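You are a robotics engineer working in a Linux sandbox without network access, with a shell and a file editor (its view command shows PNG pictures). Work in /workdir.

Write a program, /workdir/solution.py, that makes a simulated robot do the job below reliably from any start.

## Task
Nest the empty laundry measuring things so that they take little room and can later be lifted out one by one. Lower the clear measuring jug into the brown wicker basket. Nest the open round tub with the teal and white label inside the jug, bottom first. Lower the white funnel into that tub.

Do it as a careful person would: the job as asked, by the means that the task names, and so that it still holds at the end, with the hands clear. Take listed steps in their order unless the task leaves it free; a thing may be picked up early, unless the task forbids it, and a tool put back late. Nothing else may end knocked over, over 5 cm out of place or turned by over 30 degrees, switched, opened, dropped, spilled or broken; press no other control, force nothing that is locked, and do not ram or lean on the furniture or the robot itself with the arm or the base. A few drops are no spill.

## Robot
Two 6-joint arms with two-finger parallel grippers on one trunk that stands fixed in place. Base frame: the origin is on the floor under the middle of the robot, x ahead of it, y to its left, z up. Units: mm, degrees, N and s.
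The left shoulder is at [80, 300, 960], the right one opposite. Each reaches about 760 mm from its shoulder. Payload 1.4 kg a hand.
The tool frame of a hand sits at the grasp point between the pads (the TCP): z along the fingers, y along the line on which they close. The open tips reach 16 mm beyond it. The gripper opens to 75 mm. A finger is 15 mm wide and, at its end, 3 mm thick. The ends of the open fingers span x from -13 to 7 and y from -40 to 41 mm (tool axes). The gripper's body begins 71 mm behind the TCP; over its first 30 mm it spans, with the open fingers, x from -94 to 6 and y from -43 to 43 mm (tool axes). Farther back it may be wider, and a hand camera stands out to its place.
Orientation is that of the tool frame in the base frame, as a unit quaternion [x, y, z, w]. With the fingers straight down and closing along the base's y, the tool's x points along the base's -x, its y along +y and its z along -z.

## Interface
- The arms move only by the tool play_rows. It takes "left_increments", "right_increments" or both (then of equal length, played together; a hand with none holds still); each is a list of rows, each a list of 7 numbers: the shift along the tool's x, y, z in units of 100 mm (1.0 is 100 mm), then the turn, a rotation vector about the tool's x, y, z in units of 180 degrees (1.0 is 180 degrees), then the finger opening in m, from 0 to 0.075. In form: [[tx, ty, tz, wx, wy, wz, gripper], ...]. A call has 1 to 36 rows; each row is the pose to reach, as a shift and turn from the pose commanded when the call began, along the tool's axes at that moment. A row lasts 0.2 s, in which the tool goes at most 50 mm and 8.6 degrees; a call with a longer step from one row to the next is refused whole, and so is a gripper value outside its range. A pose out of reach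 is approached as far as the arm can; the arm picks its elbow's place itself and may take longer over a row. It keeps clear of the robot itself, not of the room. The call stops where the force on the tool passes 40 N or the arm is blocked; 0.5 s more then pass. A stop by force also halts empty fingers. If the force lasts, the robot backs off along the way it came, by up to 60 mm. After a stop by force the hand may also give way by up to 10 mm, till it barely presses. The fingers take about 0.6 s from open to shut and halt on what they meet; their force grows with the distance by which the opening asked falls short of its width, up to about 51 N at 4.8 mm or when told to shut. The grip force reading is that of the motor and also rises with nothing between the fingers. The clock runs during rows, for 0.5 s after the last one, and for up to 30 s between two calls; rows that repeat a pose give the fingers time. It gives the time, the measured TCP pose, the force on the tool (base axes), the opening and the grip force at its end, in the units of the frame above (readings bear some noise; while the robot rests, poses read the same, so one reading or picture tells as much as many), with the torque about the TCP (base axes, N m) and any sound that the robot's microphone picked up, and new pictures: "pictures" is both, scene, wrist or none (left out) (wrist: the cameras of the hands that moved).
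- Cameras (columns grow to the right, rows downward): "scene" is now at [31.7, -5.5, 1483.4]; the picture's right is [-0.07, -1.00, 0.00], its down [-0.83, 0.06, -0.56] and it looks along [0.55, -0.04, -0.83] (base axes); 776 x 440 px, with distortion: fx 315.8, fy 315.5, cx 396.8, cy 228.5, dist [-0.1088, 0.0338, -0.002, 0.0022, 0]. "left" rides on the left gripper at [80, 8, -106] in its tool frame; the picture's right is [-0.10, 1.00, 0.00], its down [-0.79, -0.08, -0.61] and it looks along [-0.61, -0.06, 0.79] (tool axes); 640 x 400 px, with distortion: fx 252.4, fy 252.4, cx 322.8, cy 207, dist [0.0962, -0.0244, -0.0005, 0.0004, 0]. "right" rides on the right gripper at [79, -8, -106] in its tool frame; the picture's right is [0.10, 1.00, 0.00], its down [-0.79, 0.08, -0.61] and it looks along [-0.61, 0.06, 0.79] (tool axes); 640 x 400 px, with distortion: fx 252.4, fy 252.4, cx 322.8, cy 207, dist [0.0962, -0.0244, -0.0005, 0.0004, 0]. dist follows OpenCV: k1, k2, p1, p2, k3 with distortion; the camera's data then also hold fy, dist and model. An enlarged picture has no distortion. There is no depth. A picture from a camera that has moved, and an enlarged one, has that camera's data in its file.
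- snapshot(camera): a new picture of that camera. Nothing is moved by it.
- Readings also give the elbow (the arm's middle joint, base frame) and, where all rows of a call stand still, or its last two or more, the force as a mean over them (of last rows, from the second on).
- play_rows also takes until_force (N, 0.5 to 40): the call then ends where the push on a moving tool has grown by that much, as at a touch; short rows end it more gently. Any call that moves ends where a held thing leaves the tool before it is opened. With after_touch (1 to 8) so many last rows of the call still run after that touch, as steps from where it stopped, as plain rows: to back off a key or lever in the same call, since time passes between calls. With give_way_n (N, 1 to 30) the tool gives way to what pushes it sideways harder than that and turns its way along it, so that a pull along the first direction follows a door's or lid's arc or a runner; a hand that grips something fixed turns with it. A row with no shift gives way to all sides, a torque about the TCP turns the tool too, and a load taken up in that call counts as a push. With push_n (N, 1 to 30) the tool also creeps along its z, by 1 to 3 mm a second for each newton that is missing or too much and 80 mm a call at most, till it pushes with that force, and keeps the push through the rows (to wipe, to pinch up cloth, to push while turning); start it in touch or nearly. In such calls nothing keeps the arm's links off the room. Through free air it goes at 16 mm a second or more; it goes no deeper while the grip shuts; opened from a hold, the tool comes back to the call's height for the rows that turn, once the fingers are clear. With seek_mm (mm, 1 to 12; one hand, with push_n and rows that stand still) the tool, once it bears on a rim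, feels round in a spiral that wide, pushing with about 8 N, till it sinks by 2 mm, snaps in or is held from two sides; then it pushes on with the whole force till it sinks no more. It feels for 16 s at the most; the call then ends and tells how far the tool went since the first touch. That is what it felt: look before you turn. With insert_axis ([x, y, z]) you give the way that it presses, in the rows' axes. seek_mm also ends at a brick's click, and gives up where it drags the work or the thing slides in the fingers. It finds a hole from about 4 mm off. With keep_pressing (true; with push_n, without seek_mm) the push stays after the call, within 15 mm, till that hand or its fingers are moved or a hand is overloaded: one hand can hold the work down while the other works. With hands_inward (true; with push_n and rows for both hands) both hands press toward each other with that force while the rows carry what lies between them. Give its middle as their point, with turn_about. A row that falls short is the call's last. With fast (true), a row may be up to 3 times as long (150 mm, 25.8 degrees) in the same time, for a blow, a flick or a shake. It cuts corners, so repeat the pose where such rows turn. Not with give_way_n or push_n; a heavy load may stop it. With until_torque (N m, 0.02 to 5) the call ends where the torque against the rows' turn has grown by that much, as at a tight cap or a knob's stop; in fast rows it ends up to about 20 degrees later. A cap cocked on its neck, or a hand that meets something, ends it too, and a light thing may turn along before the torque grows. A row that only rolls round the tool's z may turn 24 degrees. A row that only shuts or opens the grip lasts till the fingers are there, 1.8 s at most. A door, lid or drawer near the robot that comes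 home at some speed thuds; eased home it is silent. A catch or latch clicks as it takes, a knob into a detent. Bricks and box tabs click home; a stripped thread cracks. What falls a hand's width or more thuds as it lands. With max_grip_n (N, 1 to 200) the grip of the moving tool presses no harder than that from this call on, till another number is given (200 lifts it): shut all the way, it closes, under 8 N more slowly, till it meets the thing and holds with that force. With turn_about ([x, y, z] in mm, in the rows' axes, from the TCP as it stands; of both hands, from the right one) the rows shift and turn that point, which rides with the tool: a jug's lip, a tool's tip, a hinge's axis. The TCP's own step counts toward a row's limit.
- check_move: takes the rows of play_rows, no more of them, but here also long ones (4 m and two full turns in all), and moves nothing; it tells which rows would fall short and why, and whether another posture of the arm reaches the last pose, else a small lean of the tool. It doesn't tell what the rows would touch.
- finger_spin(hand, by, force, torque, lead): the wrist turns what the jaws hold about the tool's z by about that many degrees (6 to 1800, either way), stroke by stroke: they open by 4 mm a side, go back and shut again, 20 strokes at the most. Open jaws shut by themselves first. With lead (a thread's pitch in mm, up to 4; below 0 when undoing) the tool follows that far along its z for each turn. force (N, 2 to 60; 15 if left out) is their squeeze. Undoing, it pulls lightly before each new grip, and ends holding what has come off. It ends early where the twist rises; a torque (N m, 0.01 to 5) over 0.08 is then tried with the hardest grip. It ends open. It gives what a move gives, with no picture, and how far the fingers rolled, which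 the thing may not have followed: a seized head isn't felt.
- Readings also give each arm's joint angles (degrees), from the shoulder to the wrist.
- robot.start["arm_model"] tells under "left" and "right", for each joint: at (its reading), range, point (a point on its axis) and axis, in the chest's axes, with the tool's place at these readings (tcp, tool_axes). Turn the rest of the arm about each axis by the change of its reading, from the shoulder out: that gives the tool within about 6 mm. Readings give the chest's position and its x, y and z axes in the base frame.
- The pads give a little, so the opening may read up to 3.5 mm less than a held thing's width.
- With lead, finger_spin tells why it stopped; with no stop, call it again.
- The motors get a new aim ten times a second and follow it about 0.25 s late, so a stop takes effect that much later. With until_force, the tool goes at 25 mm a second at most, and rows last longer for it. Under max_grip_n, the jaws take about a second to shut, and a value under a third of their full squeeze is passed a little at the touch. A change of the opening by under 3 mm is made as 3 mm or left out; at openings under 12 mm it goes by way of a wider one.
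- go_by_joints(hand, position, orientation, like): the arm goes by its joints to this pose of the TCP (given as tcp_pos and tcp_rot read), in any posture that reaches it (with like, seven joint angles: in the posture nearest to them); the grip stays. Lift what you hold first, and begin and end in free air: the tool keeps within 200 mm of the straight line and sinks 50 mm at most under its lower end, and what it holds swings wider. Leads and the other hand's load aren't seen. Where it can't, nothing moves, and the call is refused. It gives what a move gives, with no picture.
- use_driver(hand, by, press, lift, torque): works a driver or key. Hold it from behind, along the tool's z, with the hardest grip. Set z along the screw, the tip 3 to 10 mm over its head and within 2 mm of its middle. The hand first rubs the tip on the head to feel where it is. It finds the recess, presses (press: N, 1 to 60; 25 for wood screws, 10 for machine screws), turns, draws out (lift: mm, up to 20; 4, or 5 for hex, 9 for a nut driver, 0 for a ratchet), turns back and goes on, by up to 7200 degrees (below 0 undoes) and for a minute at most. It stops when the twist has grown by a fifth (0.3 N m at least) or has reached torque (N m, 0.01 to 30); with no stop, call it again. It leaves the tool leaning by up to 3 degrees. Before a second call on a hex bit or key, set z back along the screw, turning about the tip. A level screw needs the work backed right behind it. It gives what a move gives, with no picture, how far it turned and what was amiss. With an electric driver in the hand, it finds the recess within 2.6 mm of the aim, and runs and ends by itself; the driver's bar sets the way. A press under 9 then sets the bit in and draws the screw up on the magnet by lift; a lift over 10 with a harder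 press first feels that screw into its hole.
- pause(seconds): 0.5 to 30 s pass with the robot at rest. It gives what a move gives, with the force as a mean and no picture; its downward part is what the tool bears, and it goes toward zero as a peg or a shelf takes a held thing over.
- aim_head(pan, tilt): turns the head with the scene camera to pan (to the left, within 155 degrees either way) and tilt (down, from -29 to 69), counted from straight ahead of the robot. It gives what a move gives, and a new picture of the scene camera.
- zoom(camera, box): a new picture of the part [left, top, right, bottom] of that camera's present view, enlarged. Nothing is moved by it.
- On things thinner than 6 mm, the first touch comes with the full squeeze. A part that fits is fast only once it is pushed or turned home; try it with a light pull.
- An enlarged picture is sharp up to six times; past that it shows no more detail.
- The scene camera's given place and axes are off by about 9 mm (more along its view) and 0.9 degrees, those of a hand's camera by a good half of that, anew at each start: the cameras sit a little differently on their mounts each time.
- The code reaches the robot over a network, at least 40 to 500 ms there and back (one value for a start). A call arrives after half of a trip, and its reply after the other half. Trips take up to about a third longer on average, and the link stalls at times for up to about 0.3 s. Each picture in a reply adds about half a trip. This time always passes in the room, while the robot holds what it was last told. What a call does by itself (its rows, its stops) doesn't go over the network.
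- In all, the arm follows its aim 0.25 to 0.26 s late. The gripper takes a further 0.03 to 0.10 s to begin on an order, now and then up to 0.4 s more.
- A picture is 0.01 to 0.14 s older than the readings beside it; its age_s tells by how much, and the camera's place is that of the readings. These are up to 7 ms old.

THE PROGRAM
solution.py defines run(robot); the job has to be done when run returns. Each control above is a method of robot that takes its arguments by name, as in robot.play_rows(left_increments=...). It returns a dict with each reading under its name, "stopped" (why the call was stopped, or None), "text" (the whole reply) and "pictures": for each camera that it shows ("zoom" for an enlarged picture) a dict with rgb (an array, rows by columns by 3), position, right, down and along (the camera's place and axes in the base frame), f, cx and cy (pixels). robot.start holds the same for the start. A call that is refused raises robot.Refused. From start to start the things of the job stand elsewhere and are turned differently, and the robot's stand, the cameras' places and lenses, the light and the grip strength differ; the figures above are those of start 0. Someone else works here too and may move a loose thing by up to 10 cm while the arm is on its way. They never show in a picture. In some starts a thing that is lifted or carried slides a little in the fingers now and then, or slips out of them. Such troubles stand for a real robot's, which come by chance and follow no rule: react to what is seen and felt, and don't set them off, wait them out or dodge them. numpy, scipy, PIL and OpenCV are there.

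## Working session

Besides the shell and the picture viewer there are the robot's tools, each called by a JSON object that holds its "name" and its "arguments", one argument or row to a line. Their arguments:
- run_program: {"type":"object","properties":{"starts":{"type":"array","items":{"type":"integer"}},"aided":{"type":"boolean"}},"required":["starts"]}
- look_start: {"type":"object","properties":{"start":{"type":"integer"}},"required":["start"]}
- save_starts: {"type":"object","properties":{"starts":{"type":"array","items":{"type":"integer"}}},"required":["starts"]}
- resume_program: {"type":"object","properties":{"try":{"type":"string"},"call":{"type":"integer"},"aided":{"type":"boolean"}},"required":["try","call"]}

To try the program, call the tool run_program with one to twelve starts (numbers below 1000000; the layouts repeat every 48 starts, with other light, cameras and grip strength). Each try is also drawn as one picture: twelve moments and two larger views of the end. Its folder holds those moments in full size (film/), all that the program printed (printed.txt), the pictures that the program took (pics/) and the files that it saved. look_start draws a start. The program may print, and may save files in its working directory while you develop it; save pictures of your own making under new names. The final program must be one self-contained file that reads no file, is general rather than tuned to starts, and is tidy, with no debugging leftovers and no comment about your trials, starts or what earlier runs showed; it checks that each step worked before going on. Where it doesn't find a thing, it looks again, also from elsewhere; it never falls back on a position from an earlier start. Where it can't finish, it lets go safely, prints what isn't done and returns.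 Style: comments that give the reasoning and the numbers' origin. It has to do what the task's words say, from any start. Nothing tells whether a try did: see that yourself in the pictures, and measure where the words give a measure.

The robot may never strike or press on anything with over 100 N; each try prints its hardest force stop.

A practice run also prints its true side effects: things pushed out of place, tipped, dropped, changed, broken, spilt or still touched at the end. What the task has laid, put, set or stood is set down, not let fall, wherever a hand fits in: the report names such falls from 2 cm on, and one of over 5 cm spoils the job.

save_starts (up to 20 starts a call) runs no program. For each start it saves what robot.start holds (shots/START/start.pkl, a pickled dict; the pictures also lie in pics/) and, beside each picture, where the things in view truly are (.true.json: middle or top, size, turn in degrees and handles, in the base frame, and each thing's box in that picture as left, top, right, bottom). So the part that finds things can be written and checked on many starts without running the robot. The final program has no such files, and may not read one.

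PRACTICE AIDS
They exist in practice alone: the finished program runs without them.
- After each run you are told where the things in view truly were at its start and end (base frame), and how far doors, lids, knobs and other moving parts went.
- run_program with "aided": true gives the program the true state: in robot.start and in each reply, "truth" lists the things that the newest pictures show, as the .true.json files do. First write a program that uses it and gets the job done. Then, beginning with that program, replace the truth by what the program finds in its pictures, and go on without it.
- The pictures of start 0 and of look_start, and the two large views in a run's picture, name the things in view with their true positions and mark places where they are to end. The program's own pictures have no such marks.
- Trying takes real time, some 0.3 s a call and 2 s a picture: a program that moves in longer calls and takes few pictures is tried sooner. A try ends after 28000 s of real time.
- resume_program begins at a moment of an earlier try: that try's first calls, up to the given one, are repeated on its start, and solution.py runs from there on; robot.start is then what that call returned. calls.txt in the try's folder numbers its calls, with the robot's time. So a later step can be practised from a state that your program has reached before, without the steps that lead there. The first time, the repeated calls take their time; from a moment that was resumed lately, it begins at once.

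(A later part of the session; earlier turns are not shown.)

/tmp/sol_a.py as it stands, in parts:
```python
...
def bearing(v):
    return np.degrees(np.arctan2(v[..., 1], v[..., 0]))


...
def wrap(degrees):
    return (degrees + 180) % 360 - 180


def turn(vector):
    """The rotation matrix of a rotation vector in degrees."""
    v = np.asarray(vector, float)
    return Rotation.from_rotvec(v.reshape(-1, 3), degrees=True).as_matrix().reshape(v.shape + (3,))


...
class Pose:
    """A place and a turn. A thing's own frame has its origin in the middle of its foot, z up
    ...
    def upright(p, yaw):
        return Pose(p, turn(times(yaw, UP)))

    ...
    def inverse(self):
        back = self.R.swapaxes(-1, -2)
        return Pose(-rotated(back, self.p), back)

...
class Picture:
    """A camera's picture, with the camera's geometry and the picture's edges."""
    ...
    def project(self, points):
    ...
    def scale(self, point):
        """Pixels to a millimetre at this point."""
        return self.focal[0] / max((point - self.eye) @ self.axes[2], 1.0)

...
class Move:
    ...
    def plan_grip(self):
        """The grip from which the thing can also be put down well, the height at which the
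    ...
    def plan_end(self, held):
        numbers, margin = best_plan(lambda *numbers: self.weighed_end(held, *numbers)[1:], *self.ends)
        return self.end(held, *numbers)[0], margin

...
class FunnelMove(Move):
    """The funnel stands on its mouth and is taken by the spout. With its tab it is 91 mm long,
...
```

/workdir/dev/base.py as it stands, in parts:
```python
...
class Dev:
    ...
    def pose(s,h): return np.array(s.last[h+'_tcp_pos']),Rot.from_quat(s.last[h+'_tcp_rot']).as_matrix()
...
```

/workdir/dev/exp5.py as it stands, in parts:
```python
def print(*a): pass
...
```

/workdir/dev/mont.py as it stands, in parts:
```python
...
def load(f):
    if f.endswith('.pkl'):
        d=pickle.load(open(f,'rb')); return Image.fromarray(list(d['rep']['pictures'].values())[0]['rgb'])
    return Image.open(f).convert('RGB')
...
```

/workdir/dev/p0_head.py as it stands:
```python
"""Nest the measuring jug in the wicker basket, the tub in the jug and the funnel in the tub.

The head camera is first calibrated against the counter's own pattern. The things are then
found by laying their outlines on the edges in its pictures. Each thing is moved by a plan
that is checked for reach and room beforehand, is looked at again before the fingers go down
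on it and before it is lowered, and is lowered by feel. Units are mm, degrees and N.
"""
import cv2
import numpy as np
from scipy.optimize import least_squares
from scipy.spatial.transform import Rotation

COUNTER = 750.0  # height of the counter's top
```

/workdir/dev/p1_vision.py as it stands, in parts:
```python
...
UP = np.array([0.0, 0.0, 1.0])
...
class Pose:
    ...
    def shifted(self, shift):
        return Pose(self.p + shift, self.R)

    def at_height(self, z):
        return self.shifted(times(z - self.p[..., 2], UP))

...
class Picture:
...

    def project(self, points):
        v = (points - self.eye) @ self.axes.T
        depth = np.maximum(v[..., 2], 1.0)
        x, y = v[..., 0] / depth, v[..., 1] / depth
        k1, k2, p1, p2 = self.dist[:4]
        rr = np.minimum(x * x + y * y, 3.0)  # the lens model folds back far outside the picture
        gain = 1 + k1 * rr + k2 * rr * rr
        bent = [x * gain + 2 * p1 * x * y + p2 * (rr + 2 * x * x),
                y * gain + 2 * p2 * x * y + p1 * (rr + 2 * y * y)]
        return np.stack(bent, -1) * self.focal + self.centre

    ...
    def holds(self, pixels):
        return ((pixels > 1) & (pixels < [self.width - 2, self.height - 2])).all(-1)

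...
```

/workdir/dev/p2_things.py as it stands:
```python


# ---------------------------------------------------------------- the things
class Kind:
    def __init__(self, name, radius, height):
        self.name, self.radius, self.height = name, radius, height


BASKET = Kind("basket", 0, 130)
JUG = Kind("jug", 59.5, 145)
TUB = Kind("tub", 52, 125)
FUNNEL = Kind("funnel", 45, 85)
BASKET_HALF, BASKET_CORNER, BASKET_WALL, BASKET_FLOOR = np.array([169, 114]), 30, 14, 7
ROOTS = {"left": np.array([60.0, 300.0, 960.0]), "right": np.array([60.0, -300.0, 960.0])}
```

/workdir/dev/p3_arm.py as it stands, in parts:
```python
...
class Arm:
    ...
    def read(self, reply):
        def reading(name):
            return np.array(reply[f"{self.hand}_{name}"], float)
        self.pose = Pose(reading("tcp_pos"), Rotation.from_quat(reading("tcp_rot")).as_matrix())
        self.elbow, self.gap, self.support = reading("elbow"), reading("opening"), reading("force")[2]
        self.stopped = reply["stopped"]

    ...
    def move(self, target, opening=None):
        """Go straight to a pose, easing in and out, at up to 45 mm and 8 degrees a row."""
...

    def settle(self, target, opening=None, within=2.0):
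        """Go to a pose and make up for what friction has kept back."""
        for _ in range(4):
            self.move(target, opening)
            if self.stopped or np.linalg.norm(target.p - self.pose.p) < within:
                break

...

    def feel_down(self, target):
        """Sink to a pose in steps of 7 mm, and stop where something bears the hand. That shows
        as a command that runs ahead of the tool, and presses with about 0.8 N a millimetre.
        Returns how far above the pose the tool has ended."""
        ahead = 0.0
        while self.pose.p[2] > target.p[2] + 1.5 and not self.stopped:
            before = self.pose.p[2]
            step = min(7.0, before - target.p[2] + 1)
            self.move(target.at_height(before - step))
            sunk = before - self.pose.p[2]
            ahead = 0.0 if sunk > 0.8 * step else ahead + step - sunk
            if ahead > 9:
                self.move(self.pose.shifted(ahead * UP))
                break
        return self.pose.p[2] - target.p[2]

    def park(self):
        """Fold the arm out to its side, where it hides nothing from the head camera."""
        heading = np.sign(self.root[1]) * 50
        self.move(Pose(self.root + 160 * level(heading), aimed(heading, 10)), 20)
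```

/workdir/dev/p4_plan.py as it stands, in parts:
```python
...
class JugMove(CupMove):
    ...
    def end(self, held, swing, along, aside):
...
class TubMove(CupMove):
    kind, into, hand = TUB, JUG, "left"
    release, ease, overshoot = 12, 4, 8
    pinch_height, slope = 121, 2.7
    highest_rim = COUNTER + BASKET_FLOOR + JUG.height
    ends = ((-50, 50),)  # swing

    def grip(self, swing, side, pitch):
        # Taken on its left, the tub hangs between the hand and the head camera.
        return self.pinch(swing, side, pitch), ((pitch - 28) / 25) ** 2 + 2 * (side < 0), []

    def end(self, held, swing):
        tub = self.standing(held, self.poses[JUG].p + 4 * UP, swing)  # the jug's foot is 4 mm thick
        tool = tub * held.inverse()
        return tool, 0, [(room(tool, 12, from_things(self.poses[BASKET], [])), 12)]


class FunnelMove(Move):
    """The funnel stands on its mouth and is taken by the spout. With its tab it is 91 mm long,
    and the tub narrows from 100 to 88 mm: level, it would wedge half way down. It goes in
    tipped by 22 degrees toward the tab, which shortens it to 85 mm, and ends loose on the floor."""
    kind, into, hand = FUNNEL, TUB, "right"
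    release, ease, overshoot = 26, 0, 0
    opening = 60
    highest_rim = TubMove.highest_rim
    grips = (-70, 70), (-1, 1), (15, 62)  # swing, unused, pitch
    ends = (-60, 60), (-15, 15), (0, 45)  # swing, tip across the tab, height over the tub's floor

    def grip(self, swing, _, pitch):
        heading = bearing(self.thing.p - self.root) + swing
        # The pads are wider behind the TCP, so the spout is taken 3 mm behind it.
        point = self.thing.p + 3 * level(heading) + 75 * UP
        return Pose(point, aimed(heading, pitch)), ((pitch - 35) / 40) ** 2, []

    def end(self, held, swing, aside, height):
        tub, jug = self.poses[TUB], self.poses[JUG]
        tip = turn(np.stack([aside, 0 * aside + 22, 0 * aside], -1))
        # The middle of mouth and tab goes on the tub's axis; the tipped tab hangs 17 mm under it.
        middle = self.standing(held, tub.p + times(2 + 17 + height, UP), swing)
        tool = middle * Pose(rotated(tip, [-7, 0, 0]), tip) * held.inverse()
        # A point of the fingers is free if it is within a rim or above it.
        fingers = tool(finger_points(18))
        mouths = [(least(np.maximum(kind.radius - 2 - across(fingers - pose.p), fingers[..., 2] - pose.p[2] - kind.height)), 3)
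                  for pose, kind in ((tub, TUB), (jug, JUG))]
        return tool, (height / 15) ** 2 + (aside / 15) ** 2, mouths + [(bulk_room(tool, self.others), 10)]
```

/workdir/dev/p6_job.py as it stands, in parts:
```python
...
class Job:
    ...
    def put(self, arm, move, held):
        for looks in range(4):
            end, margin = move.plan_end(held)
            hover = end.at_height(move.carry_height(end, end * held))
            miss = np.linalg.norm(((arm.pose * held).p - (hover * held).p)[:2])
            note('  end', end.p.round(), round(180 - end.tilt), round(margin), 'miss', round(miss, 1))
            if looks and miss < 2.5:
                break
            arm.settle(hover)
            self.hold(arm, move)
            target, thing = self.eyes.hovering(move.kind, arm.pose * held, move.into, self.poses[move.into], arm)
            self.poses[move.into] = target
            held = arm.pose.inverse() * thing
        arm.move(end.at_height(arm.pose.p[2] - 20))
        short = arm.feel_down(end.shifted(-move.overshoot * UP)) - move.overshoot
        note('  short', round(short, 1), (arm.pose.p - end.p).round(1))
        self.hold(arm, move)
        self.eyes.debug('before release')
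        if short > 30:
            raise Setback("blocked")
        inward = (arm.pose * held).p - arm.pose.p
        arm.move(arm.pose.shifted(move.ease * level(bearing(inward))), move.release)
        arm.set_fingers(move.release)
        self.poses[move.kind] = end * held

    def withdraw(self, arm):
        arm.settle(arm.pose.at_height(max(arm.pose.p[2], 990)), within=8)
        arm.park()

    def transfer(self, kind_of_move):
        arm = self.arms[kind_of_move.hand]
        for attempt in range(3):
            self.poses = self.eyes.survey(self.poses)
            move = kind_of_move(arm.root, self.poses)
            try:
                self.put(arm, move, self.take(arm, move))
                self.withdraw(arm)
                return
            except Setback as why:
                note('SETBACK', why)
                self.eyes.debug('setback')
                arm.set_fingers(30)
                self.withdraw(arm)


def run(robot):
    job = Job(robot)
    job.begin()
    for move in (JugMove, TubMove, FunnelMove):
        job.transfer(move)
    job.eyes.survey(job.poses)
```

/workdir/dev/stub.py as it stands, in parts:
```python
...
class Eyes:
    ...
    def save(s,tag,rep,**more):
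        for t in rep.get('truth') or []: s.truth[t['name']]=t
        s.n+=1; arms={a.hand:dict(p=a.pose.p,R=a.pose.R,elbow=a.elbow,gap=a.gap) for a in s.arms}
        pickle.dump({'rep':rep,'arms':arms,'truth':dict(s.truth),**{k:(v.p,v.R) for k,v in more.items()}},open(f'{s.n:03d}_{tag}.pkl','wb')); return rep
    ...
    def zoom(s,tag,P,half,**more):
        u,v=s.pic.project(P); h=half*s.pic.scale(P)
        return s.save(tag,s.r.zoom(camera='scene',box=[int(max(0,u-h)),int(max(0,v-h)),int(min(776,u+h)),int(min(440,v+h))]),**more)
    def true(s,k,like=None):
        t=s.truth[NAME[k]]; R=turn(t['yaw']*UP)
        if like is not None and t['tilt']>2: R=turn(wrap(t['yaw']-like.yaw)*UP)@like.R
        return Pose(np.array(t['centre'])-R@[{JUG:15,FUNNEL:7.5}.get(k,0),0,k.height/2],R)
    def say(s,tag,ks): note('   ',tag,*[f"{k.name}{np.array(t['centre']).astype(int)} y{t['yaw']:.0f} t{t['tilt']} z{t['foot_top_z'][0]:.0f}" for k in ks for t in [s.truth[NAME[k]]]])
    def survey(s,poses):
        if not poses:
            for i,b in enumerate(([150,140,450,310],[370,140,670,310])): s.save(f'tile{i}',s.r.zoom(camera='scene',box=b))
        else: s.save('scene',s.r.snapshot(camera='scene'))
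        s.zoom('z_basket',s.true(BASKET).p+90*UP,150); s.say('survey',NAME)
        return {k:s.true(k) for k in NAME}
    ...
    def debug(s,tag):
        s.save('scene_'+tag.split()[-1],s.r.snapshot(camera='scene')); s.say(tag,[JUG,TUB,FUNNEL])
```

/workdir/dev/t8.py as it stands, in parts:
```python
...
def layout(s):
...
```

View /tmp/m.png

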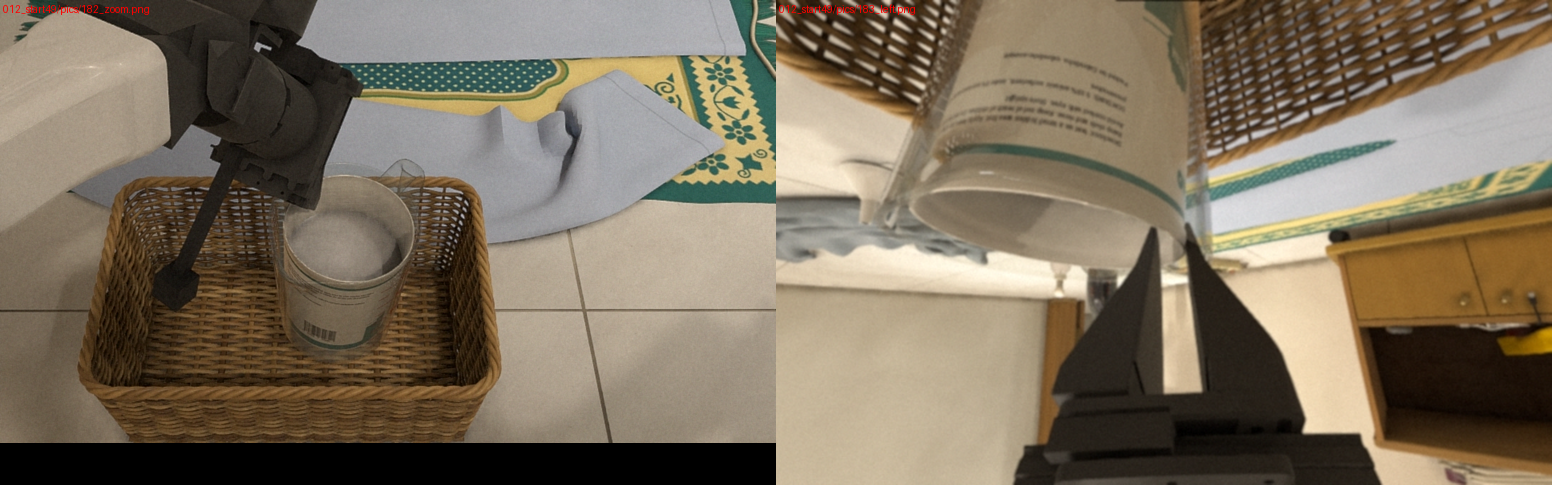

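```bash
cd /workdir/dev
cat > t9.py <<'EOF'
from t8 import *
for s in (3,18,13,10):
    P=layout(s)
    for M in (JugMove,TubMove):
        r=ROOTS[M.hand]; m=M(r,P); g,mg=m.plan_grip(); held=g.inverse()*P[M.kind]; e,me=m.plan_end(held); P[M.kind]=e*held
    f=P[FUNNEL]; r=ROOTS['right']; o=f'{s}: '
    for rel in range(-180,180,30):
        P[FUNNEL]=Pose.upright(f.p,bearing(f.p-r)+rel); m=FunnelMove(r,P); g,mg=m.plan_grip(); held=g.inverse()*P[FUNNEL]; e,me=m.plan_end(held)
        o+=f' {rel}:{((e*held)([7,0,0]))[2]-P[TUB].p[2]-19:.0f}/{min(mg,me):.0f}'
    print(o)
EOF
python3 t9.py
```

```text
3:  -180:32/3 -150:32/3 -120:33/3 -90:33/3 -60:43/3 -30:44/3 0:44/3 30:44/3 60:44/3 90:33/3 120:33/3 150:33/3
18:  -180:35/3 -150:36/3 -120:45/3 -90:45/2 -60:45/2 -30:45/2 0:45/2 30:45/3 60:45/3 90:45/3 120:45/3 150:36/3
13:  -180:26/3 -150:26/3 -120:26/3 -90:28/3 -60:28/3 -30:28/3 0:28/3 30:28/3 60:27/3 90:28/3 120:26/3 150:26/3
10:  -180:37/3 -150:38/3 -120:27/3 -90:17/3 -60:12/3 -30:12/3 0:12/3 30:12/3 60:13/3 90:13/3 120:27/3 150:38/2
```

```bash
cd /workdir/dev && python3 - <<'EOF'
s=open('p3_arm.py').read()
a=s.index('    def feel_down'); b=s.index('    def park')
s=s[:a]+'''    def feel_down(self, target):
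        """Sink to a pose in steps of 8 mm, and stop where something bears the hand: the tool
        stalls and the force rises, by about 0.85 N for each millimetre that is kept back.
        Returns how far above the pose the tool has ended."""
        free, stalls = [], 0
        while self.pose.p[2] > target.p[2] + 2 and not self.stopped:
            before = self.pose.p[2]
            self.move(target.at_height(max(before - 8, target.p[2] - 1)))
            if before - self.pose.p[2] > 3:
                free, stalls = free + [self.support], 0
                continue
            stalls += 1
            # Friction alone reads as up to 3 N on the way down.
            if self.support > (np.median(free) if free else 3) + 6 or stalls > 5:
                self.move(self.pose.shifted(7 * UP))  # takes the push off, and no more
                break
        return self.pose.p[2] - target.p[2]

'''+s[b:]
s=s.replace("within=2.0","within=3.0").replace("for _ in range(4):\n            self.move(target, opening)","for _ in range(3):\n            self.move(target, opening)")
open('p3_arm.py','w').write(s)
s=open('p4_plan.py').read()
s=s.replace("release, ease, overshoot = 12, 4, 8","release, ease, overshoot = 12, 4, 0").replace("release, ease, overshoot = 26, 0, 0","release, ease, overshoot = 26, 0, 10")
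s=s.replace("self.poses[JUG].p + 4 * UP, swing)  # the jug's foot is 4 mm thick","self.poses[JUG].p + (4 + 14) * UP, swing)  # the jug's foot is 4 mm thick").replace("pinch_height, slope = 121, 2.7","pinch_height, slope = 124, 2.7")
open('p4_plan.py','w').write(s)
s=open('p6_job.py').read()
s=s.replace("looks and miss < 2.5","looks and miss < 9")
s=s.replace("        arm.move(end.at_height(arm.pose.p[2] - 20))\n","        arm.move(end.at_height(arm.pose.p[2] - 15))\n")
s=s.replace("""        arm.settle(arm.pose.at_height(max(arm.pose.p[2], 990)), within=8)
""","""        arm.settle(arm.pose.at_height(max(arm.pose.p[2], 975)), within=8)
        self.eyes.lifted(arm)
""")
s=s.replace("        if short > 30:","        if short > 45:")
s=s.replace("        self.eyes.debug('before release')\n","        self.eyes.debug('before release')\n")
s=s.replace("""                self.eyes.debug('setback')
""","""                self.eyes.debug('setback')
                if 'longer' not in str(why): return 1
""").replace("        job.transfer(move)\n","        if job.transfer(move): break\n")
open('p6_job.py','w').write(s)
s=open('stub.py').read()
s=s.replace("        else: s.save('scene',s.r.snapshot(camera='scene'))\n","").replace("s.zoom('z_basket',s.true(BASKET).p+90*UP,150)","s.zoom('z_basket',s.true(BASKET).p+80*UP,165)")
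s+='''    def lifted(s,arm):
        s.zoom('z_lifted',arm.pose.at_height(900).p,130); s.say('lifted',[JUG,TUB,FUNNEL])
'''
open('stub.py','w').write(s)
EOF
cat > mk.sh <<'EOF'
cd /workdir/dev; cat p0_head.py p1_vision.py p2_things.py p3_arm.py p4_plan.py stub.py p6_job.py > ../solution.py; python3 -c "import ast;ast.parse(open('../solution.py').read())"
EOF
sh mk.sh
```

```text
(no output)
```

{"name": "run_program", "arguments": {
  "starts": [51,53,56,58,66,73],
  "aided": true
}}

```text
start 51: the program ran to its end; ended at 204 s after 170 calls; force stops 0; side effects: none; picture: runs/013_start51/film.png
truly, at the start (base frame, mm): measuring jug middle [597.0, -131.0, 822.0], turned 92.0 degrees; wicker basket middle [550.0, 200.0, 815.0], turned -90.0 degrees; empty stain powder tub middle [454.0, 466.0, 813.0], turned -92.0 degrees; funnel middle [488.0, -382.0, 792.0], turned 29.0 degrees
truly, at the end (base frame, mm): measuring jug middle [521.0, 145.0, 830.0], turned 89.0 degrees; wicker basket middle [550.0, 200.0, 815.0], turned -90.0 degrees; empty stain powder tub middle [520.0, 131.0, 825.0], turned -124.0 degrees; funnel middle [509.0, 132.0, 820.0], turned 168.0 degrees
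truly, parts that move: work light rocker turns from -7 (shut) to 7 (open) degrees: 7 at the start, 7 to 7 on the way, 7 at the end; top left built-in cupboard drawer slides from 0 (shut) to 353 (open) mm: 0 at the start, 0 to 0 on the way, 0 at the end; top right built-in cupboard drawer slides from 0 (shut) to 353 (open) mm: 0 at the start, 0 to 0 on the way, 0 at the end

start 53: the program ran to its end; ended at 86 s after 77 calls; force stops 0; side effects: none; picture: runs/013_start53/film.png
truly, at the start (base frame, mm): measuring jug middle [453.0, -284.0, 822.0], turned -90.0 degrees; wicker basket middle [500.0, 0.0, 815.0], turned -90.0 degrees; empty stain powder tub middle [526.0, 416.0, 813.0], turned -85.0 degrees; funnel middle [430.0, -568.0, 792.0], turned -150.0 degrees; top left built-in cupboard drawer middle [559.0, 313.0, 556.0], slid to 0.0 (shut 0.0, open 353.0)
truly, at the end (base frame, mm): measuring jug middle [488.0, -9.0, 830.0], turned -109.0 degrees; wicker basket middle [500.0, 0.0, 815.0], turned -90.0 degrees; empty stain powder tub middle [503.0, 416.0, 813.0], turned -119.0 degrees; funnel middle [430.0, -568.0, 792.0], turned -150.0 degrees
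truly, parts that move: top left built-in cupboard drawer slides from 0 (shut) to 353 (open) mm: 0 at the start, 0 to 0 on the way, 0 at the end; work light rocker turns from -7 (shut) to 7 (open) degrees: 7 at the start, 7 to 7 on the way, 7 at the end

start 56: the program ran to its end; ended at 203 s after 166 calls; force stops 0; side effects: none; picture: runs/013_start56/film.png
truly, at the start (base frame, mm): measuring jug middle [504.0, -291.0, 822.0], turned 104.0 degrees; wicker basket middle [500.0, 0.0, 815.0], turned -90.0 degrees; empty stain powder tub middle [532.0, 356.0, 813.0], turned -62.0 degrees; funnel middle [507.0, -570.0, 792.0], turned -1.0 degrees; top left built-in cupboard drawer middle [559.0, 313.0, 556.0], slid to 0.0 (shut 0.0, open 353.0)
truly, at the end (base frame, mm): measuring jug middle [495.0, -2.0, 830.0], turned -125.0 degrees; wicker basket middle [500.0, 0.0, 815.0], turned -90.0 degrees; empty stain powder tub middle [503.0, 11.0, 825.0], turned -90.0 degrees; funnel middle [505.0, 23.0, 820.0], turned 70.0 degrees
truly, parts that move: top left built-in cupboard drawer slides from 0 (shut) to 353 (open) mm: 0 at the start, 0 to 0 on the way, 0 at the end; work light rocker turns from -7 (shut) to 7 (open) degrees: 7 at the start, 7 to 7 on the way, 7 at the end; top right built-in cupboard drawer slides from 0 (shut) to 353 (open) mm: 0 at the start, 0 to 0 on the way, 0 at the end

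start 58: the program ran to its end; ended at 215 s after 152 calls; force stops 0; side effects: none; picture: runs/013_start58/film.png
truly, at the start (base frame, mm): measuring jug middle [508.0, -282.0, 822.0], turned 165.0 degrees; wicker basket middle [500.0, 50.0, 815.0], turned -90.0 degrees; empty stain powder tub middle [476.0, 365.0, 813.0], turned -118.0 degrees; funnel middle [551.0, -526.0, 792.0], turned 143.0 degrees; top left built-in cupboard drawer middle [559.0, 363.0, 556.0], slid to 0.0 (shut 0.0, open 353.0)
truly, at the end (base frame, mm): measuring jug middle [481.0, 6.0, 830.0], turned -121.0 degrees; wicker basket middle [500.0, 50.0, 815.0], turned -90.0 degrees; empty stain powder tub middle [489.0, 20.0, 825.0], turned -151.0 degrees; funnel middle [478.0, 16.0, 820.0], turned -173.0 degrees
truly, parts that move: top left built-in cupboard drawer slides from 0 (shut) to 353 (open) mm: 0 at the start, 0 to 0 on the way, 0 at the end; work light rocker turns from -7 (shut) to 7 (open) degrees: 7 at the start, 7 to 7 on the way, 7 at the end; top right built-in cupboard drawer slides from 0 (shut) to 353 (open) mm: 0 at the start, 0 to 0 on the way, 0 at the end

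start 66: the program ran to its end; ended at 229 s after 164 calls; force stops 0; side effects: none; picture: runs/013_start66/film.png
truly, at the start (base frame, mm): measuring jug middle [590.0, -187.0, 822.0], turned -17.0 degrees; wicker basket middle [635.0, 130.0, 815.0], turned -93.0 degrees; empty stain powder tub middle [577.0, 437.0, 813.0], turned 173.0 degrees; funnel middle [569.0, -471.0, 792.0], turned -54.0 degrees
truly, at the end (base frame, mm): measuring jug middle [628.0, 69.0, 830.0], turned 21.0 degrees; wicker basket middle [635.0, 130.0, 815.0], turned -93.0 degrees; empty stain powder tub middle [614.0, 65.0, 825.0], turned 159.0 degrees; funnel middle [615.0, 53.0, 820.0], turned -88.0 degrees
truly, parts that move: lower floor light rocker turns from -7 (shut) to 7 (open) degrees: 7 at the start, 7 to 7 on the way, 7 at the end; work light rocker turns from -7 (shut) to 7 (open) degrees: 7 at the start, 7 to 7 on the way, 7 at the end; top left built-in cupboard drawer slides from 0 (shut) to 353 (open) mm: 0 at the start, 0 to 0 on the way, 0 at the end; top right built-in cupboard drawer slides from 0 (shut) to 353 (open) mm: 0 at the start, 0 to 0 on the way, 0 at the end

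start 73: the program ran to its end; ended at 186 s after 161 calls; force stops 0; side effects: none; picture: runs/013_start73/film.png
truly, at the start (base frame, mm): measuring jug middle [359.0, -227.0, 822.0], turned -88.0 degrees; wicker basket middle [433.0, 123.0, 815.0], turned 96.0 degrees; empty stain powder tub middle [522.0, 404.0, 813.0], turned -1.0 degrees; funnel middle [503.0, -483.0, 792.0], turned 104.0 degrees; top left built-in cupboard drawer middle [509.0, 413.0, 556.0], slid to 0.0 (shut 0.0, open 353.0)
truly, at the end (base frame, mm): measuring jug middle [419.0, 86.0, 830.0], turned -105.0 degrees; wicker basket middle [433.0, 123.0, 815.0], turned 96.0 degrees; empty stain powder tub middle [424.0, 100.0, 825.0], turned -45.0 degrees; funnel middle [418.0, 110.0, 820.0], turned 135.0 degrees
truly, parts that move: top left built-in cupboard drawer slides from 0 (shut) to 353 (open) mm: 0 at the start, 0 to 0 on the way, 0 at the end; work light rocker turns from -7 (shut) to 7 (open) degrees: 7 at the start, 7 to 7 on the way, 7 at the end; top right built-in cupboard drawer slides from 0 (shut) to 353 (open) mm: 0 at the start, 0 to 0 on the way, 0 at the end
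```

```bash
cd /workdir/runs; cat > ../dev/lg.py <<'EOF'
import sys,re
for f in sys.argv[1:]:
    print('==',f); cur='jug'
    for l in open(f+'/log.txt'):
        l=re.sub(r'\s+',' ',l.strip())
        if l.startswith('grip'): cur=l.split()[1]; print(); 
        if l.startswith(('survey','end','lifted')): continue
        if l.startswith(('before','hover','setback')):
            m=re.search(cur+r'\[.*?\] y\S+ t\d+ z\d+',l); l=l.split()[0]+' '+' '.join(m.group(0).split()[-2:])
        print(l,end=' | ')
    print()
EOF
python3 ../dev/lg.py 013_*; sed -n '52,80p' 013_start53/moves.txt | cut -c1-150
```

```text
== 013_start51

grip jug [ 551. -110. 886.] 60 12 | short 0.3 [-0.9 0.1 0.3] | gap 7.7 | hover t2 z895 | off [-3.8 -9.3 -3.8] tilt 0 yaw -13 | short 0.4 [0.7 1.5 0.4] | before t3 z756 | 
grip tub [434. 513. 874.] 33 25 | short -0.3 [ 0.1 0.1 -0.3] | gap 4.2 | hover t1 z917 | off [ 4. -6.7 -2.4] tilt 0 yaw 6 | hover t1 z926 | off [-0.3 -0.3 0.3] tilt 0 yaw 0 | short 0.2 [ 0.9 -1.1 0.2] | before t1 z775 | 
grip funnel [ 483. -388. 824.] 50 3 | short 2.0 [ 0.5 -0. 2. ] | gap 15.4 | hover t19 z909 | off [ -2.6 -10.1 -8. ] tilt 22 yaw 1 | hover t19 z917 | off [-0.3 -0.1 -1.3] tilt 22 yaw 0 | short 3.5 [1.2 1.7 3.5] | before t20 z806 | 
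== 013_start53

grip jug [ 497. -307. 886.] 35 24 | short -2.1 [-1.4 -0.5 -2.1] | gap 4.4 | hover t8 z892 | off [10.5 12.6 4.2] tilt 0 yaw -8 | hover t7 z885 | off [-0.5 0.6 -1.8] tilt 0 yaw 0 | short 3.3 [-0.8 -0.2 3.3] | before t8 z748 | 
grip tub [514. 465. 874.] 37 25 | short 1.9 [1. 1.1 1.9] | gap 4.4 | SETBACK the tub is not in the hand: stopped in row 6 (left hand): the held thing left the tool; the commanded pose is now the measured one 0.0 | setback t0 z750 | 
== 013_start56

grip jug [ 457. -276. 886.] 35 15 | SETBACK the jug is no longer where it was seen | setback t0 z750 | 
grip jug [ 510. -338. 886.] 34 12 | short -1.4 [ 0.1 -0.4 -1.4] | gap 4.6 | hover t2 z896 | off [-0.8 0.9 -0.6] tilt 0 yaw 2 | short 1.1 [1.4 2.9 1.1] | before t3 z756 | 
grip tub [526. 407. 874.] 38 25 | short -0.9 [ 0.2 -0.3 -0.9] | gap 4.9 | hover t1 z913 | off [ 2.7 0.3 -3.7] tilt 0 yaw 2 | short 0.5 [ 1.9 -1. 0.5] | before t1 z776 | 
grip funnel [ 502. -571. 824.] 61 3 | short 0.7 [ 0.5 -0. 0.7] | gap 15.4 | hover t23 z915 | off [ 0.5 0.3 -1.4] tilt 22 yaw 0 | short 0.8 [2.7 1.9 0.8] | before t22 z765 | 
== 013_start58

grip jug [ 548. -233. 886.] 37 13 | short -1.1 [-1. 0.4 -1.1] | gap 3.1 | hover t3 z896 | off [-0.4 2.6 1. ] tilt 0 yaw -2 | short 1.9 [0.9 2. 1.9] | before t3 z757 | 
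grip tub [468. 415. 874.] 35 25 | short -1.4 [ 0.4 -0.3 -1.4] | gap 2.9 | hover t4 z909 | off [ 1.3 -3. -5.8] tilt 1 yaw 1 | short -3.7 [ 0.7 -0.6 -3.7] | before t3 z770 | 
grip funnel [ 559. -532. 824.] 37 3 | short 0.4 [ 0.6 -0.2 0.4] | gap 15.5 | hover t23 z923 | off [-1.5 1.6 3.3] tilt 22 yaw -1 | short -2.7 [ 2.9 2.6 -2.7] | before t23 z801 | 
== 013_start66

grip jug [ 564. -125. 886.] 60 10 | short -0.8 [ 0.2 -0. -0.8] | gap 7.0 | hover t4 z893 | off [ 4.5 -9.2 0.9] tilt 1 yaw -2 | hover t4 z894 | off [ 0.2 0.1 -1.3] tilt 0 yaw 0 | short 2.4 [3. 1.9 2.4] | before t4 z754 | 
grip tub [564. 486. 874.] 51 12 | short 0.6 [0.3 0.6 0.6] | gap 5.1 | hover t2 z911 | off [ 4.2 1.6 -8.4] tilt 1 yaw 6 | short 1.1 [ 2.4 -1.6 1.1] | before t3 z774 | 
grip funnel [ 567. -463. 824.] 54 1 | short -1.2 [-0.7 -0.3 -1.2] | gap 14.8 | hover t17 z912 | off [ -1.9 -13.6 -10.1] tilt 22 yaw -1 | hover t17 z923 | off [0.4 0.1 0.7] tilt 22 yaw -1 | short 7.7 [2.4 1.3 7.7] | before t18 z810 | 
== 013_start73

grip jug [ 404. -249. 886.] 38 24 | SETBACK the jug is no longer where it was seen | setback t0 z750 | 
grip jug [ 450. -294. 886.] 36 24 | short 1.8 [ 0.7 -0.4 1.8] | gap 3.9 | hover t2 z898 | off [3.3 6.1 0.9] tilt 0 yaw -2 | short 1.6 [0.8 0.5 1.6] | before t2 z755 | 
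grip tub [509. 453. 874.] 29 25 | short -4.2 [-0.9 -0.4 -4.2] | gap 3.7 | hover t0 z920 | off [-2.6 -1.9 -0.6] tilt 1 yaw 1 | short -2.6 [-0.5 -0.2 -2.6] | before t0 z772 | 
grip funnel [ 507. -488. 824.] 46 3 | short 1.0 [ 0.1 -0.3 1. ] | gap 15.9 | hover t23 z920 | off [-2. 7.9 1.8] tilt 23 yaw -1 | short 4.0 [3.4 2.7 4. ] | before t23 z791 | 
l 2 [513.8 465.  899.4] Fz 3.7 gap 43.7 None
l 2 [513.2 465.6 890.3] Fz 1.0 gap 43.7 None
l 2 [512.9 465.7 880.4] Fz -0.3 gap 43.7 None
l 2 [514.7 466.6 876.4] Fz 1.8 gap 43.7 None
l 2 [516.1 464.5 875.6] Fz 1.6 gap 4.4 None
l 7 [ 513.3  466.7 1004.2] Fz 0.5 gap 0.0 stopped in row 6 (left hand): the held thing left the tool; the commanded pose is now the measured one
```

```bash
cd /workdir/dev
cat > vt.py <<'EOF'
import sys,glob,pickle
for f in ('p0_head','p1_vision','p2_things'): exec(open(f'/workdir/dev/{f}.py').read())
def ld(f):
    d=pickle.load(open(f,'rb')); return d,Picture(list(d['rep']['pictures'].values())[0])
NAME={JUG:'measuring jug',TUB:'empty stain powder tub',FUNNEL:'funnel',BASKET:'wicker basket'}
KIND={k.name:k for k in NAME}
def truepose(d,k,like=None):
    t=d['truth'][NAME[k]]; R=turn(t['yaw']*UP)
    if like is not None and t['tilt']>2: R=turn(wrap(t['yaw']-like.yaw)*UP)@like.R
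    P=Pose(np.array(t['centre'])-R@[{JUG:15,FUNNEL:7.5}.get(k,0),0,k.height/2],R)
    return P.at_height(t['foot_top_z'][0]) if t['tilt']==0 else P
def draw(pic,items,S=1,gamma=1,crop=None):
    im=cv2.resize((255*(pic.rgb/255)**gamma).astype(np.uint8),None,fx=S,fy=S,interpolation=cv2.INTER_CUBIC)
    for outline,pose,col in items:
        e=pic.project(pose(outline(pose.inverse()(pic.eye)))).mean(1)*S+(S-1)/2
        for u,v in e:
            if abs(u)<5000 and abs(v)<5000: cv2.circle(im,(int(u*16),int(v*16)),14,col,-1,cv2.LINE_AA,4)
    if crop is not None:
        u,v=(pic.project(crop[0])*S).astype(int); h=int(crop[1]*pic.scale(crop[0])*S)
        im=cv2.getRectSubPix(im,(2*h,2*h),(float(u),float(v)))
    return im
def sheet(ims,cols,w,h=None,out='/tmp/m.png'):
    ims=[cv2.resize(i,(w,h or int(w*i.shape[0]/i.shape[1])),interpolation=cv2.INTER_AREA) for i in ims]
    H=max(i.shape[0] for i in ims); W=np.zeros((H*((len(ims)+cols-1)//cols),w*cols,3),np.uint8)
    for k,i in enumerate(ims): W[H*(k//cols):H*(k//cols)+i.shape[0],w*(k%cols):w*(k%cols+1)]=i
    cv2.imwrite(out,W[...,::-1])
def G(p): return sorted(glob.glob('/workdir/runs/'+p))
EOF
python3 - <<'EOF'
from vt import *
ims=[]
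for s in (51,56,58,66):
  for k in ('jug','tub','funnel'):
    for c in 'zw':
        d,p=ld(G(f'013_start{s}/*_{c}_check_{k}.pkl')[-1]); im=draw(p,[],gamma=.8)
        ims.append(im[:,166:610] if c=='z' else im[:320,160:480])
sheet(ims,6,260)
EOF
```

```text
(no output)
```

View /tmp/m.png

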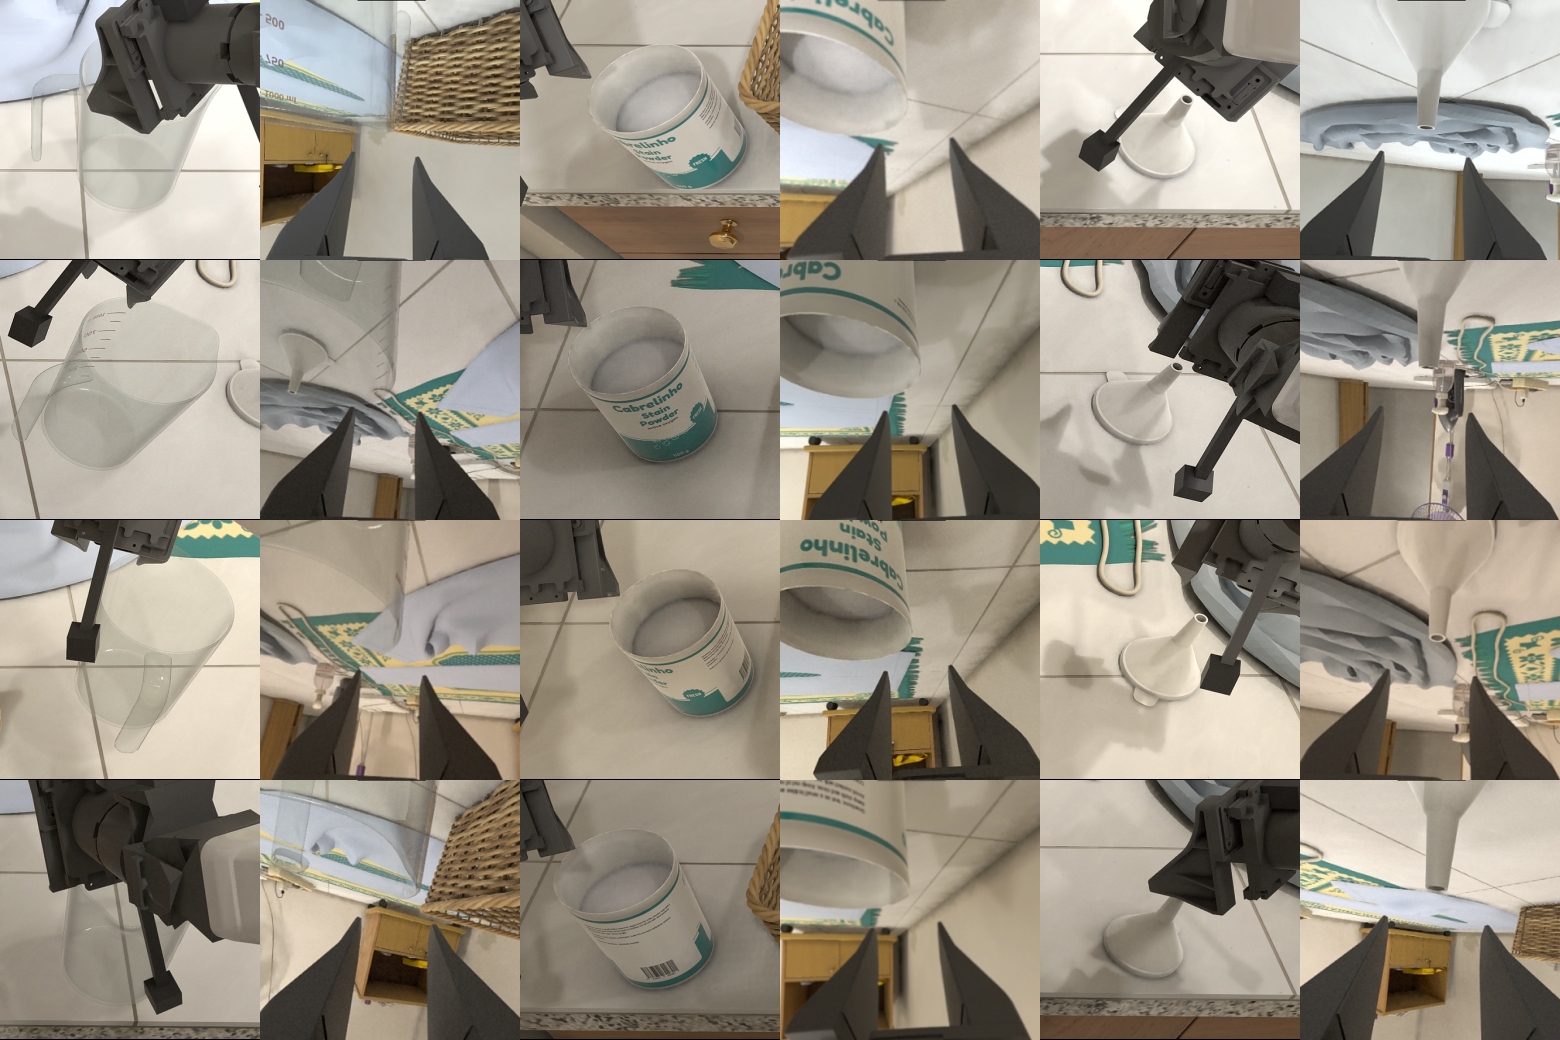

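```bash
cd /workdir/dev && python3 - <<'EOF'
from vt import *
ims=[]
for s in (51,56,58,66):
  for t in ('z_hover_jug','z_basket','z_hover_tub','z_hover_funnel','z_lifted'):
        fs=G(f'013_start{s}/*_{t}.pkl'); d,p=ld(fs[-3 if t=='z_basket' else -1]); im=draw(p,[],gamma=.7)
        ims.append(im[:,138:638])
sheet(ims,5,330)
EOF
```

```text
(no output)
```

View /tmp/m.png

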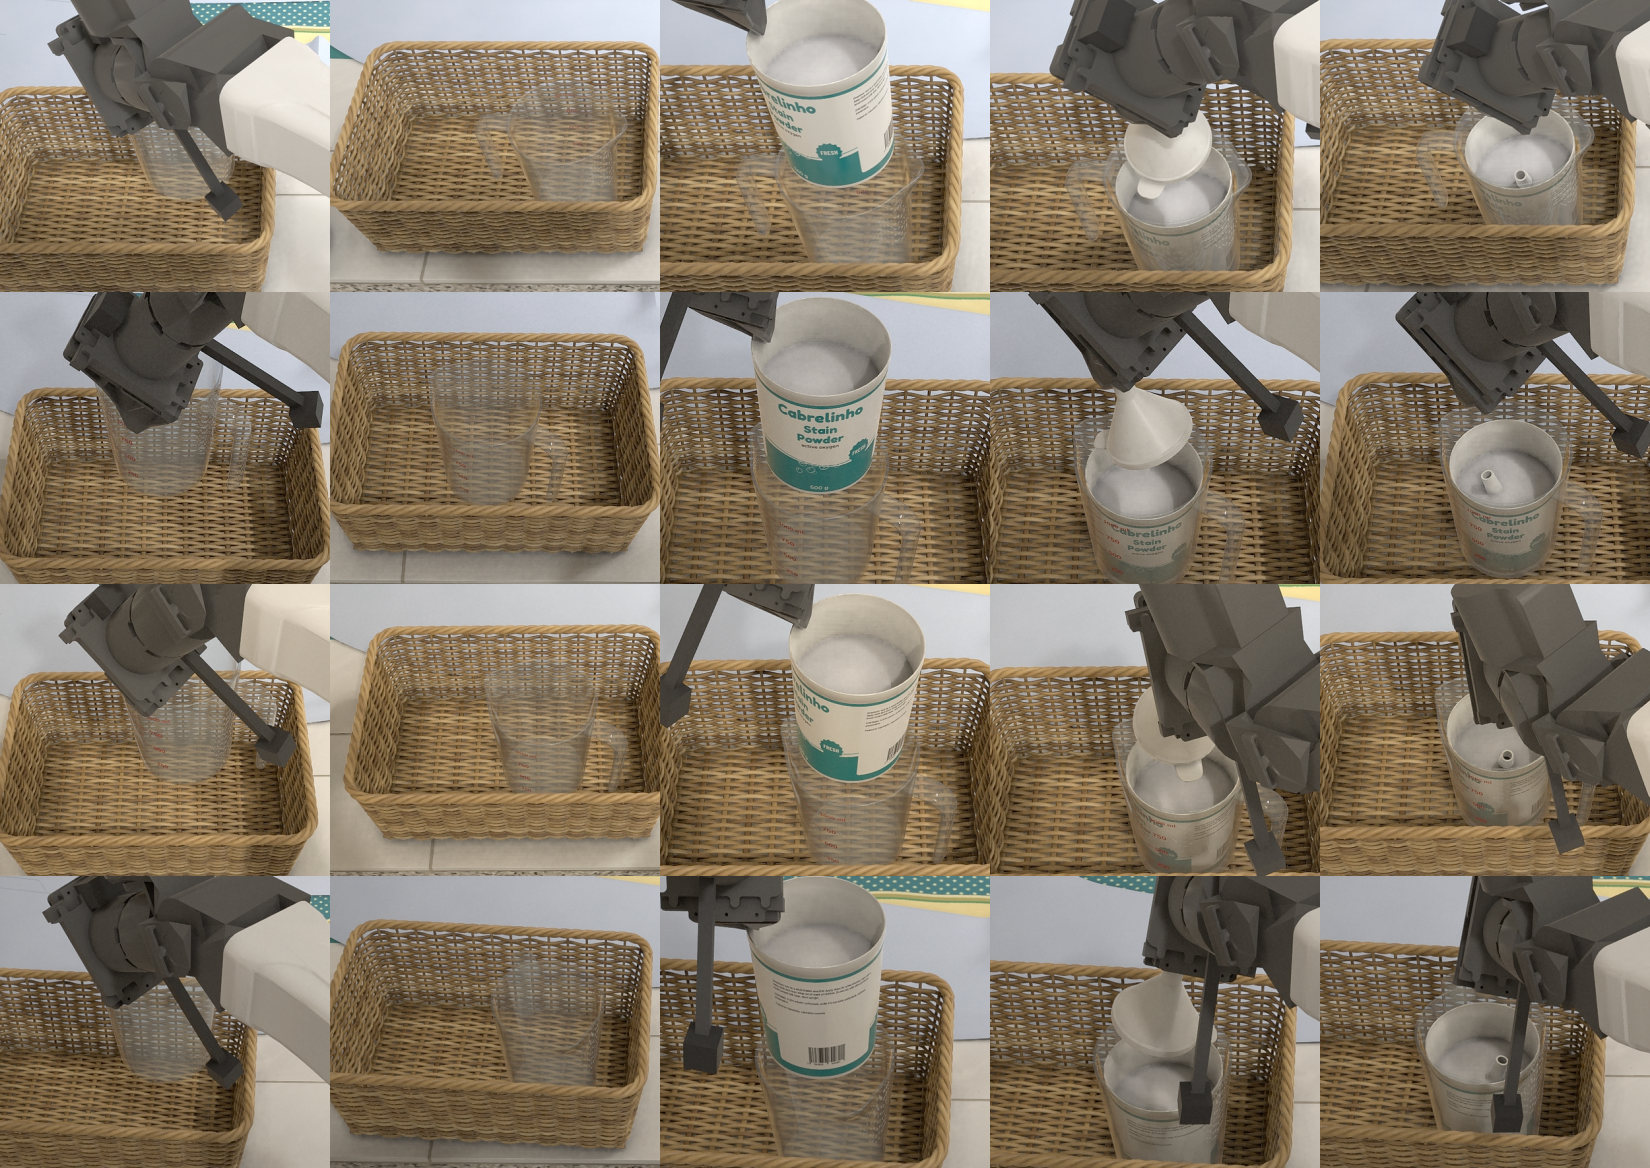

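```bash
cd /workdir/dev && python3 - <<'EOF'
s=open('p1_vision.py').read()
s=s.replace('''    def project(self, points):''','''    def remounted(self, error):
        """This picture with its camera shifted and turned along and round the camera's own axes."""
        other = copy.copy(self)
        other.eye, other.axes = self.eye + error[:3] @ self.axes, turn(error[3:]) @ self.axes
        return other

    def showing(self, *layers):
        """This picture with other layers to take its edges from."""
        other = copy.copy(self)
        other.layers, other.fields = layers, {}
        return other

    def project(self, points):''')
open('p1_vision.py','w').write(s)
s=open('p0_head.py').read()
s=s.replace("import cv2","import copy\n\nimport cv2")
open('p0_head.py','w').write(s)
EOF
cat > p2b_calib.py <<'EOF'


# ---------------------------------------------------------------- the head camera's mount

def mount_error(pictures):
    """How the head camera truly sits on its mount, from pictures at several turns of the head.
    Laid flat on the counter, all of them must show its pattern in the same places."""
    pixel = 3.0
    corner = np.array([450.0, -800.0, COUNTER + 2])  # the 2 mm allow for the cloths on it

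    def on_counter(cells):
        return corner + pixel * np.concatenate([cells, 0 * cells[..., :1]], -1)

    def flat(picture):
        at = picture.project(on_counter(np.stack(np.meshgrid(np.arange(350), np.arange(434)), -1))).astype(np.float32)
        grey = cv2.remap(picture.layers[0], at[..., 0], at[..., 1], cv2.INTER_CUBIC)
        detail = cv2.GaussianBlur(grey, (0, 0), 1) - cv2.GaussianBlur(grey, (0, 0), 8)
        return np.clip(128 + 300 * detail, 0, 255).astype(np.uint8), picture.holds(at).astype(np.uint8)

    *others, main = pictures
    view, shown = flat(main)
    marks = cv2.goodFeaturesToTrack(view, 400, 0.03, 9, mask=shown, blockSize=7)
    pairs = []
    for picture in others:
        other = flat(picture)[0]
        there, found, _ = cv2.calcOpticalFlowPyrLK(view, other, marks, None, maxLevel=2)
        back = cv2.calcOpticalFlowPyrLK(other, view, there, None, maxLevel=2)[0]
        sure = (found & (np.linalg.norm(back - marks, axis=2) < 0.3) & picture.holds(picture.project(on_counter(there))))[:, 0] > 0
        pairs.append((on_counter(marks[sure, 0]), picture, on_counter(there[sure, 0])))

    def corrected(points, picture, error):
        true = picture.remounted(error)
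        rays = (points - picture.eye) @ picture.axes.T @ true.axes
        return (true.eye + rays * (corner[2] - true.eye[2]) / rays[:, 2:])[:, :2]

    def misfit(error):
        # The last terms hold the error near its stated size, about 9 mm and 0.9 degrees.
        return np.concatenate([(corrected(here, main, error) - corrected(there, picture, error)).ravel()
                               for here, picture, there in pairs] + [error / [10, 10, 15, 1.2, 1.2, 1.2]])

    # Marks on things that stand above the counter don't fit, and are given little weight.
    rough = least_squares(misfit, np.zeros(6), loss="soft_l1", f_scale=0.5).x
    return least_squares(misfit, rough, loss="cauchy", f_scale=0.7).x
EOF
sed -i "s/'p2_things')/'p2_things','p2b_calib')/" vt.py
cat >> vt.py <<'EOF'
import os
def calibrated(run):
    """loader giving calibrated pictures of a run folder"""
    heads=[ld(f)[1] for f in G(run+'/*head.pkl')]; c=f'/workdir/runs/{run}/cal.npy'
    if not os.path.exists(c): np.save(c,mount_error(heads))
    main=heads[-1]; true=main.remounted(np.load(c))
    def load(f):
        d,p=ld(f)
        if np.linalg.norm(p.eye-main.eye)<3: p.axes=p.axes@main.axes.T@true.axes; p.eye=true.eye
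        return d,p
    return load
RUNS=[os.path.basename(r) for r in G('01[0-9]_start*') if glob.glob(r+'/*head.pkl')]
EOF
python3 - <<'EOF'
from vt import *
ims=[];ims2=[];ims3=[]
for r in RUNS[:8]:
    L=calibrated(r)
    d,p=L(G(r+'/*z_funnel.pkl')[0]); P=truepose(d,FUNNEL)
    g=np.stack(np.meshgrid(np.arange(-60,60,.5),np.arange(-60,60,.5),[2.]),-1)[:,:,0]
    def warp(g,ticks):
        at=p.project(P(g)).astype(np.float32); im=cv2.remap(p.rgb,at[...,0],at[...,1],cv2.INTER_CUBIC)
        m=np.median(im); im=np.clip(128+(im/m-1)*450,0,255).astype(np.uint8); im[::40,::4]=(255,0,0); im[::4,::40]=(255,0,0); return im
    ims.append(warp(g,0))
    d,p=L(G(r+'/*z_jug.pkl')[0]); P=truepose(d,JUG)
    g=np.stack(np.meshgrid(np.arange(0,120,.5),[0.],np.arange(150,30,-.5),indexing='ij'),-1)[:,0].transpose(1,0,2); ims2.append(warp(g,0))
    g=np.stack(np.meshgrid(np.arange(-100,20,.5),np.arange(-60,60,.5),[144.]),-1)[:,:,0]; ims3.append(warp(g,0))
sheet(ims+ims2+ims3,8,240)
EOF
```

```text
(no output)
```

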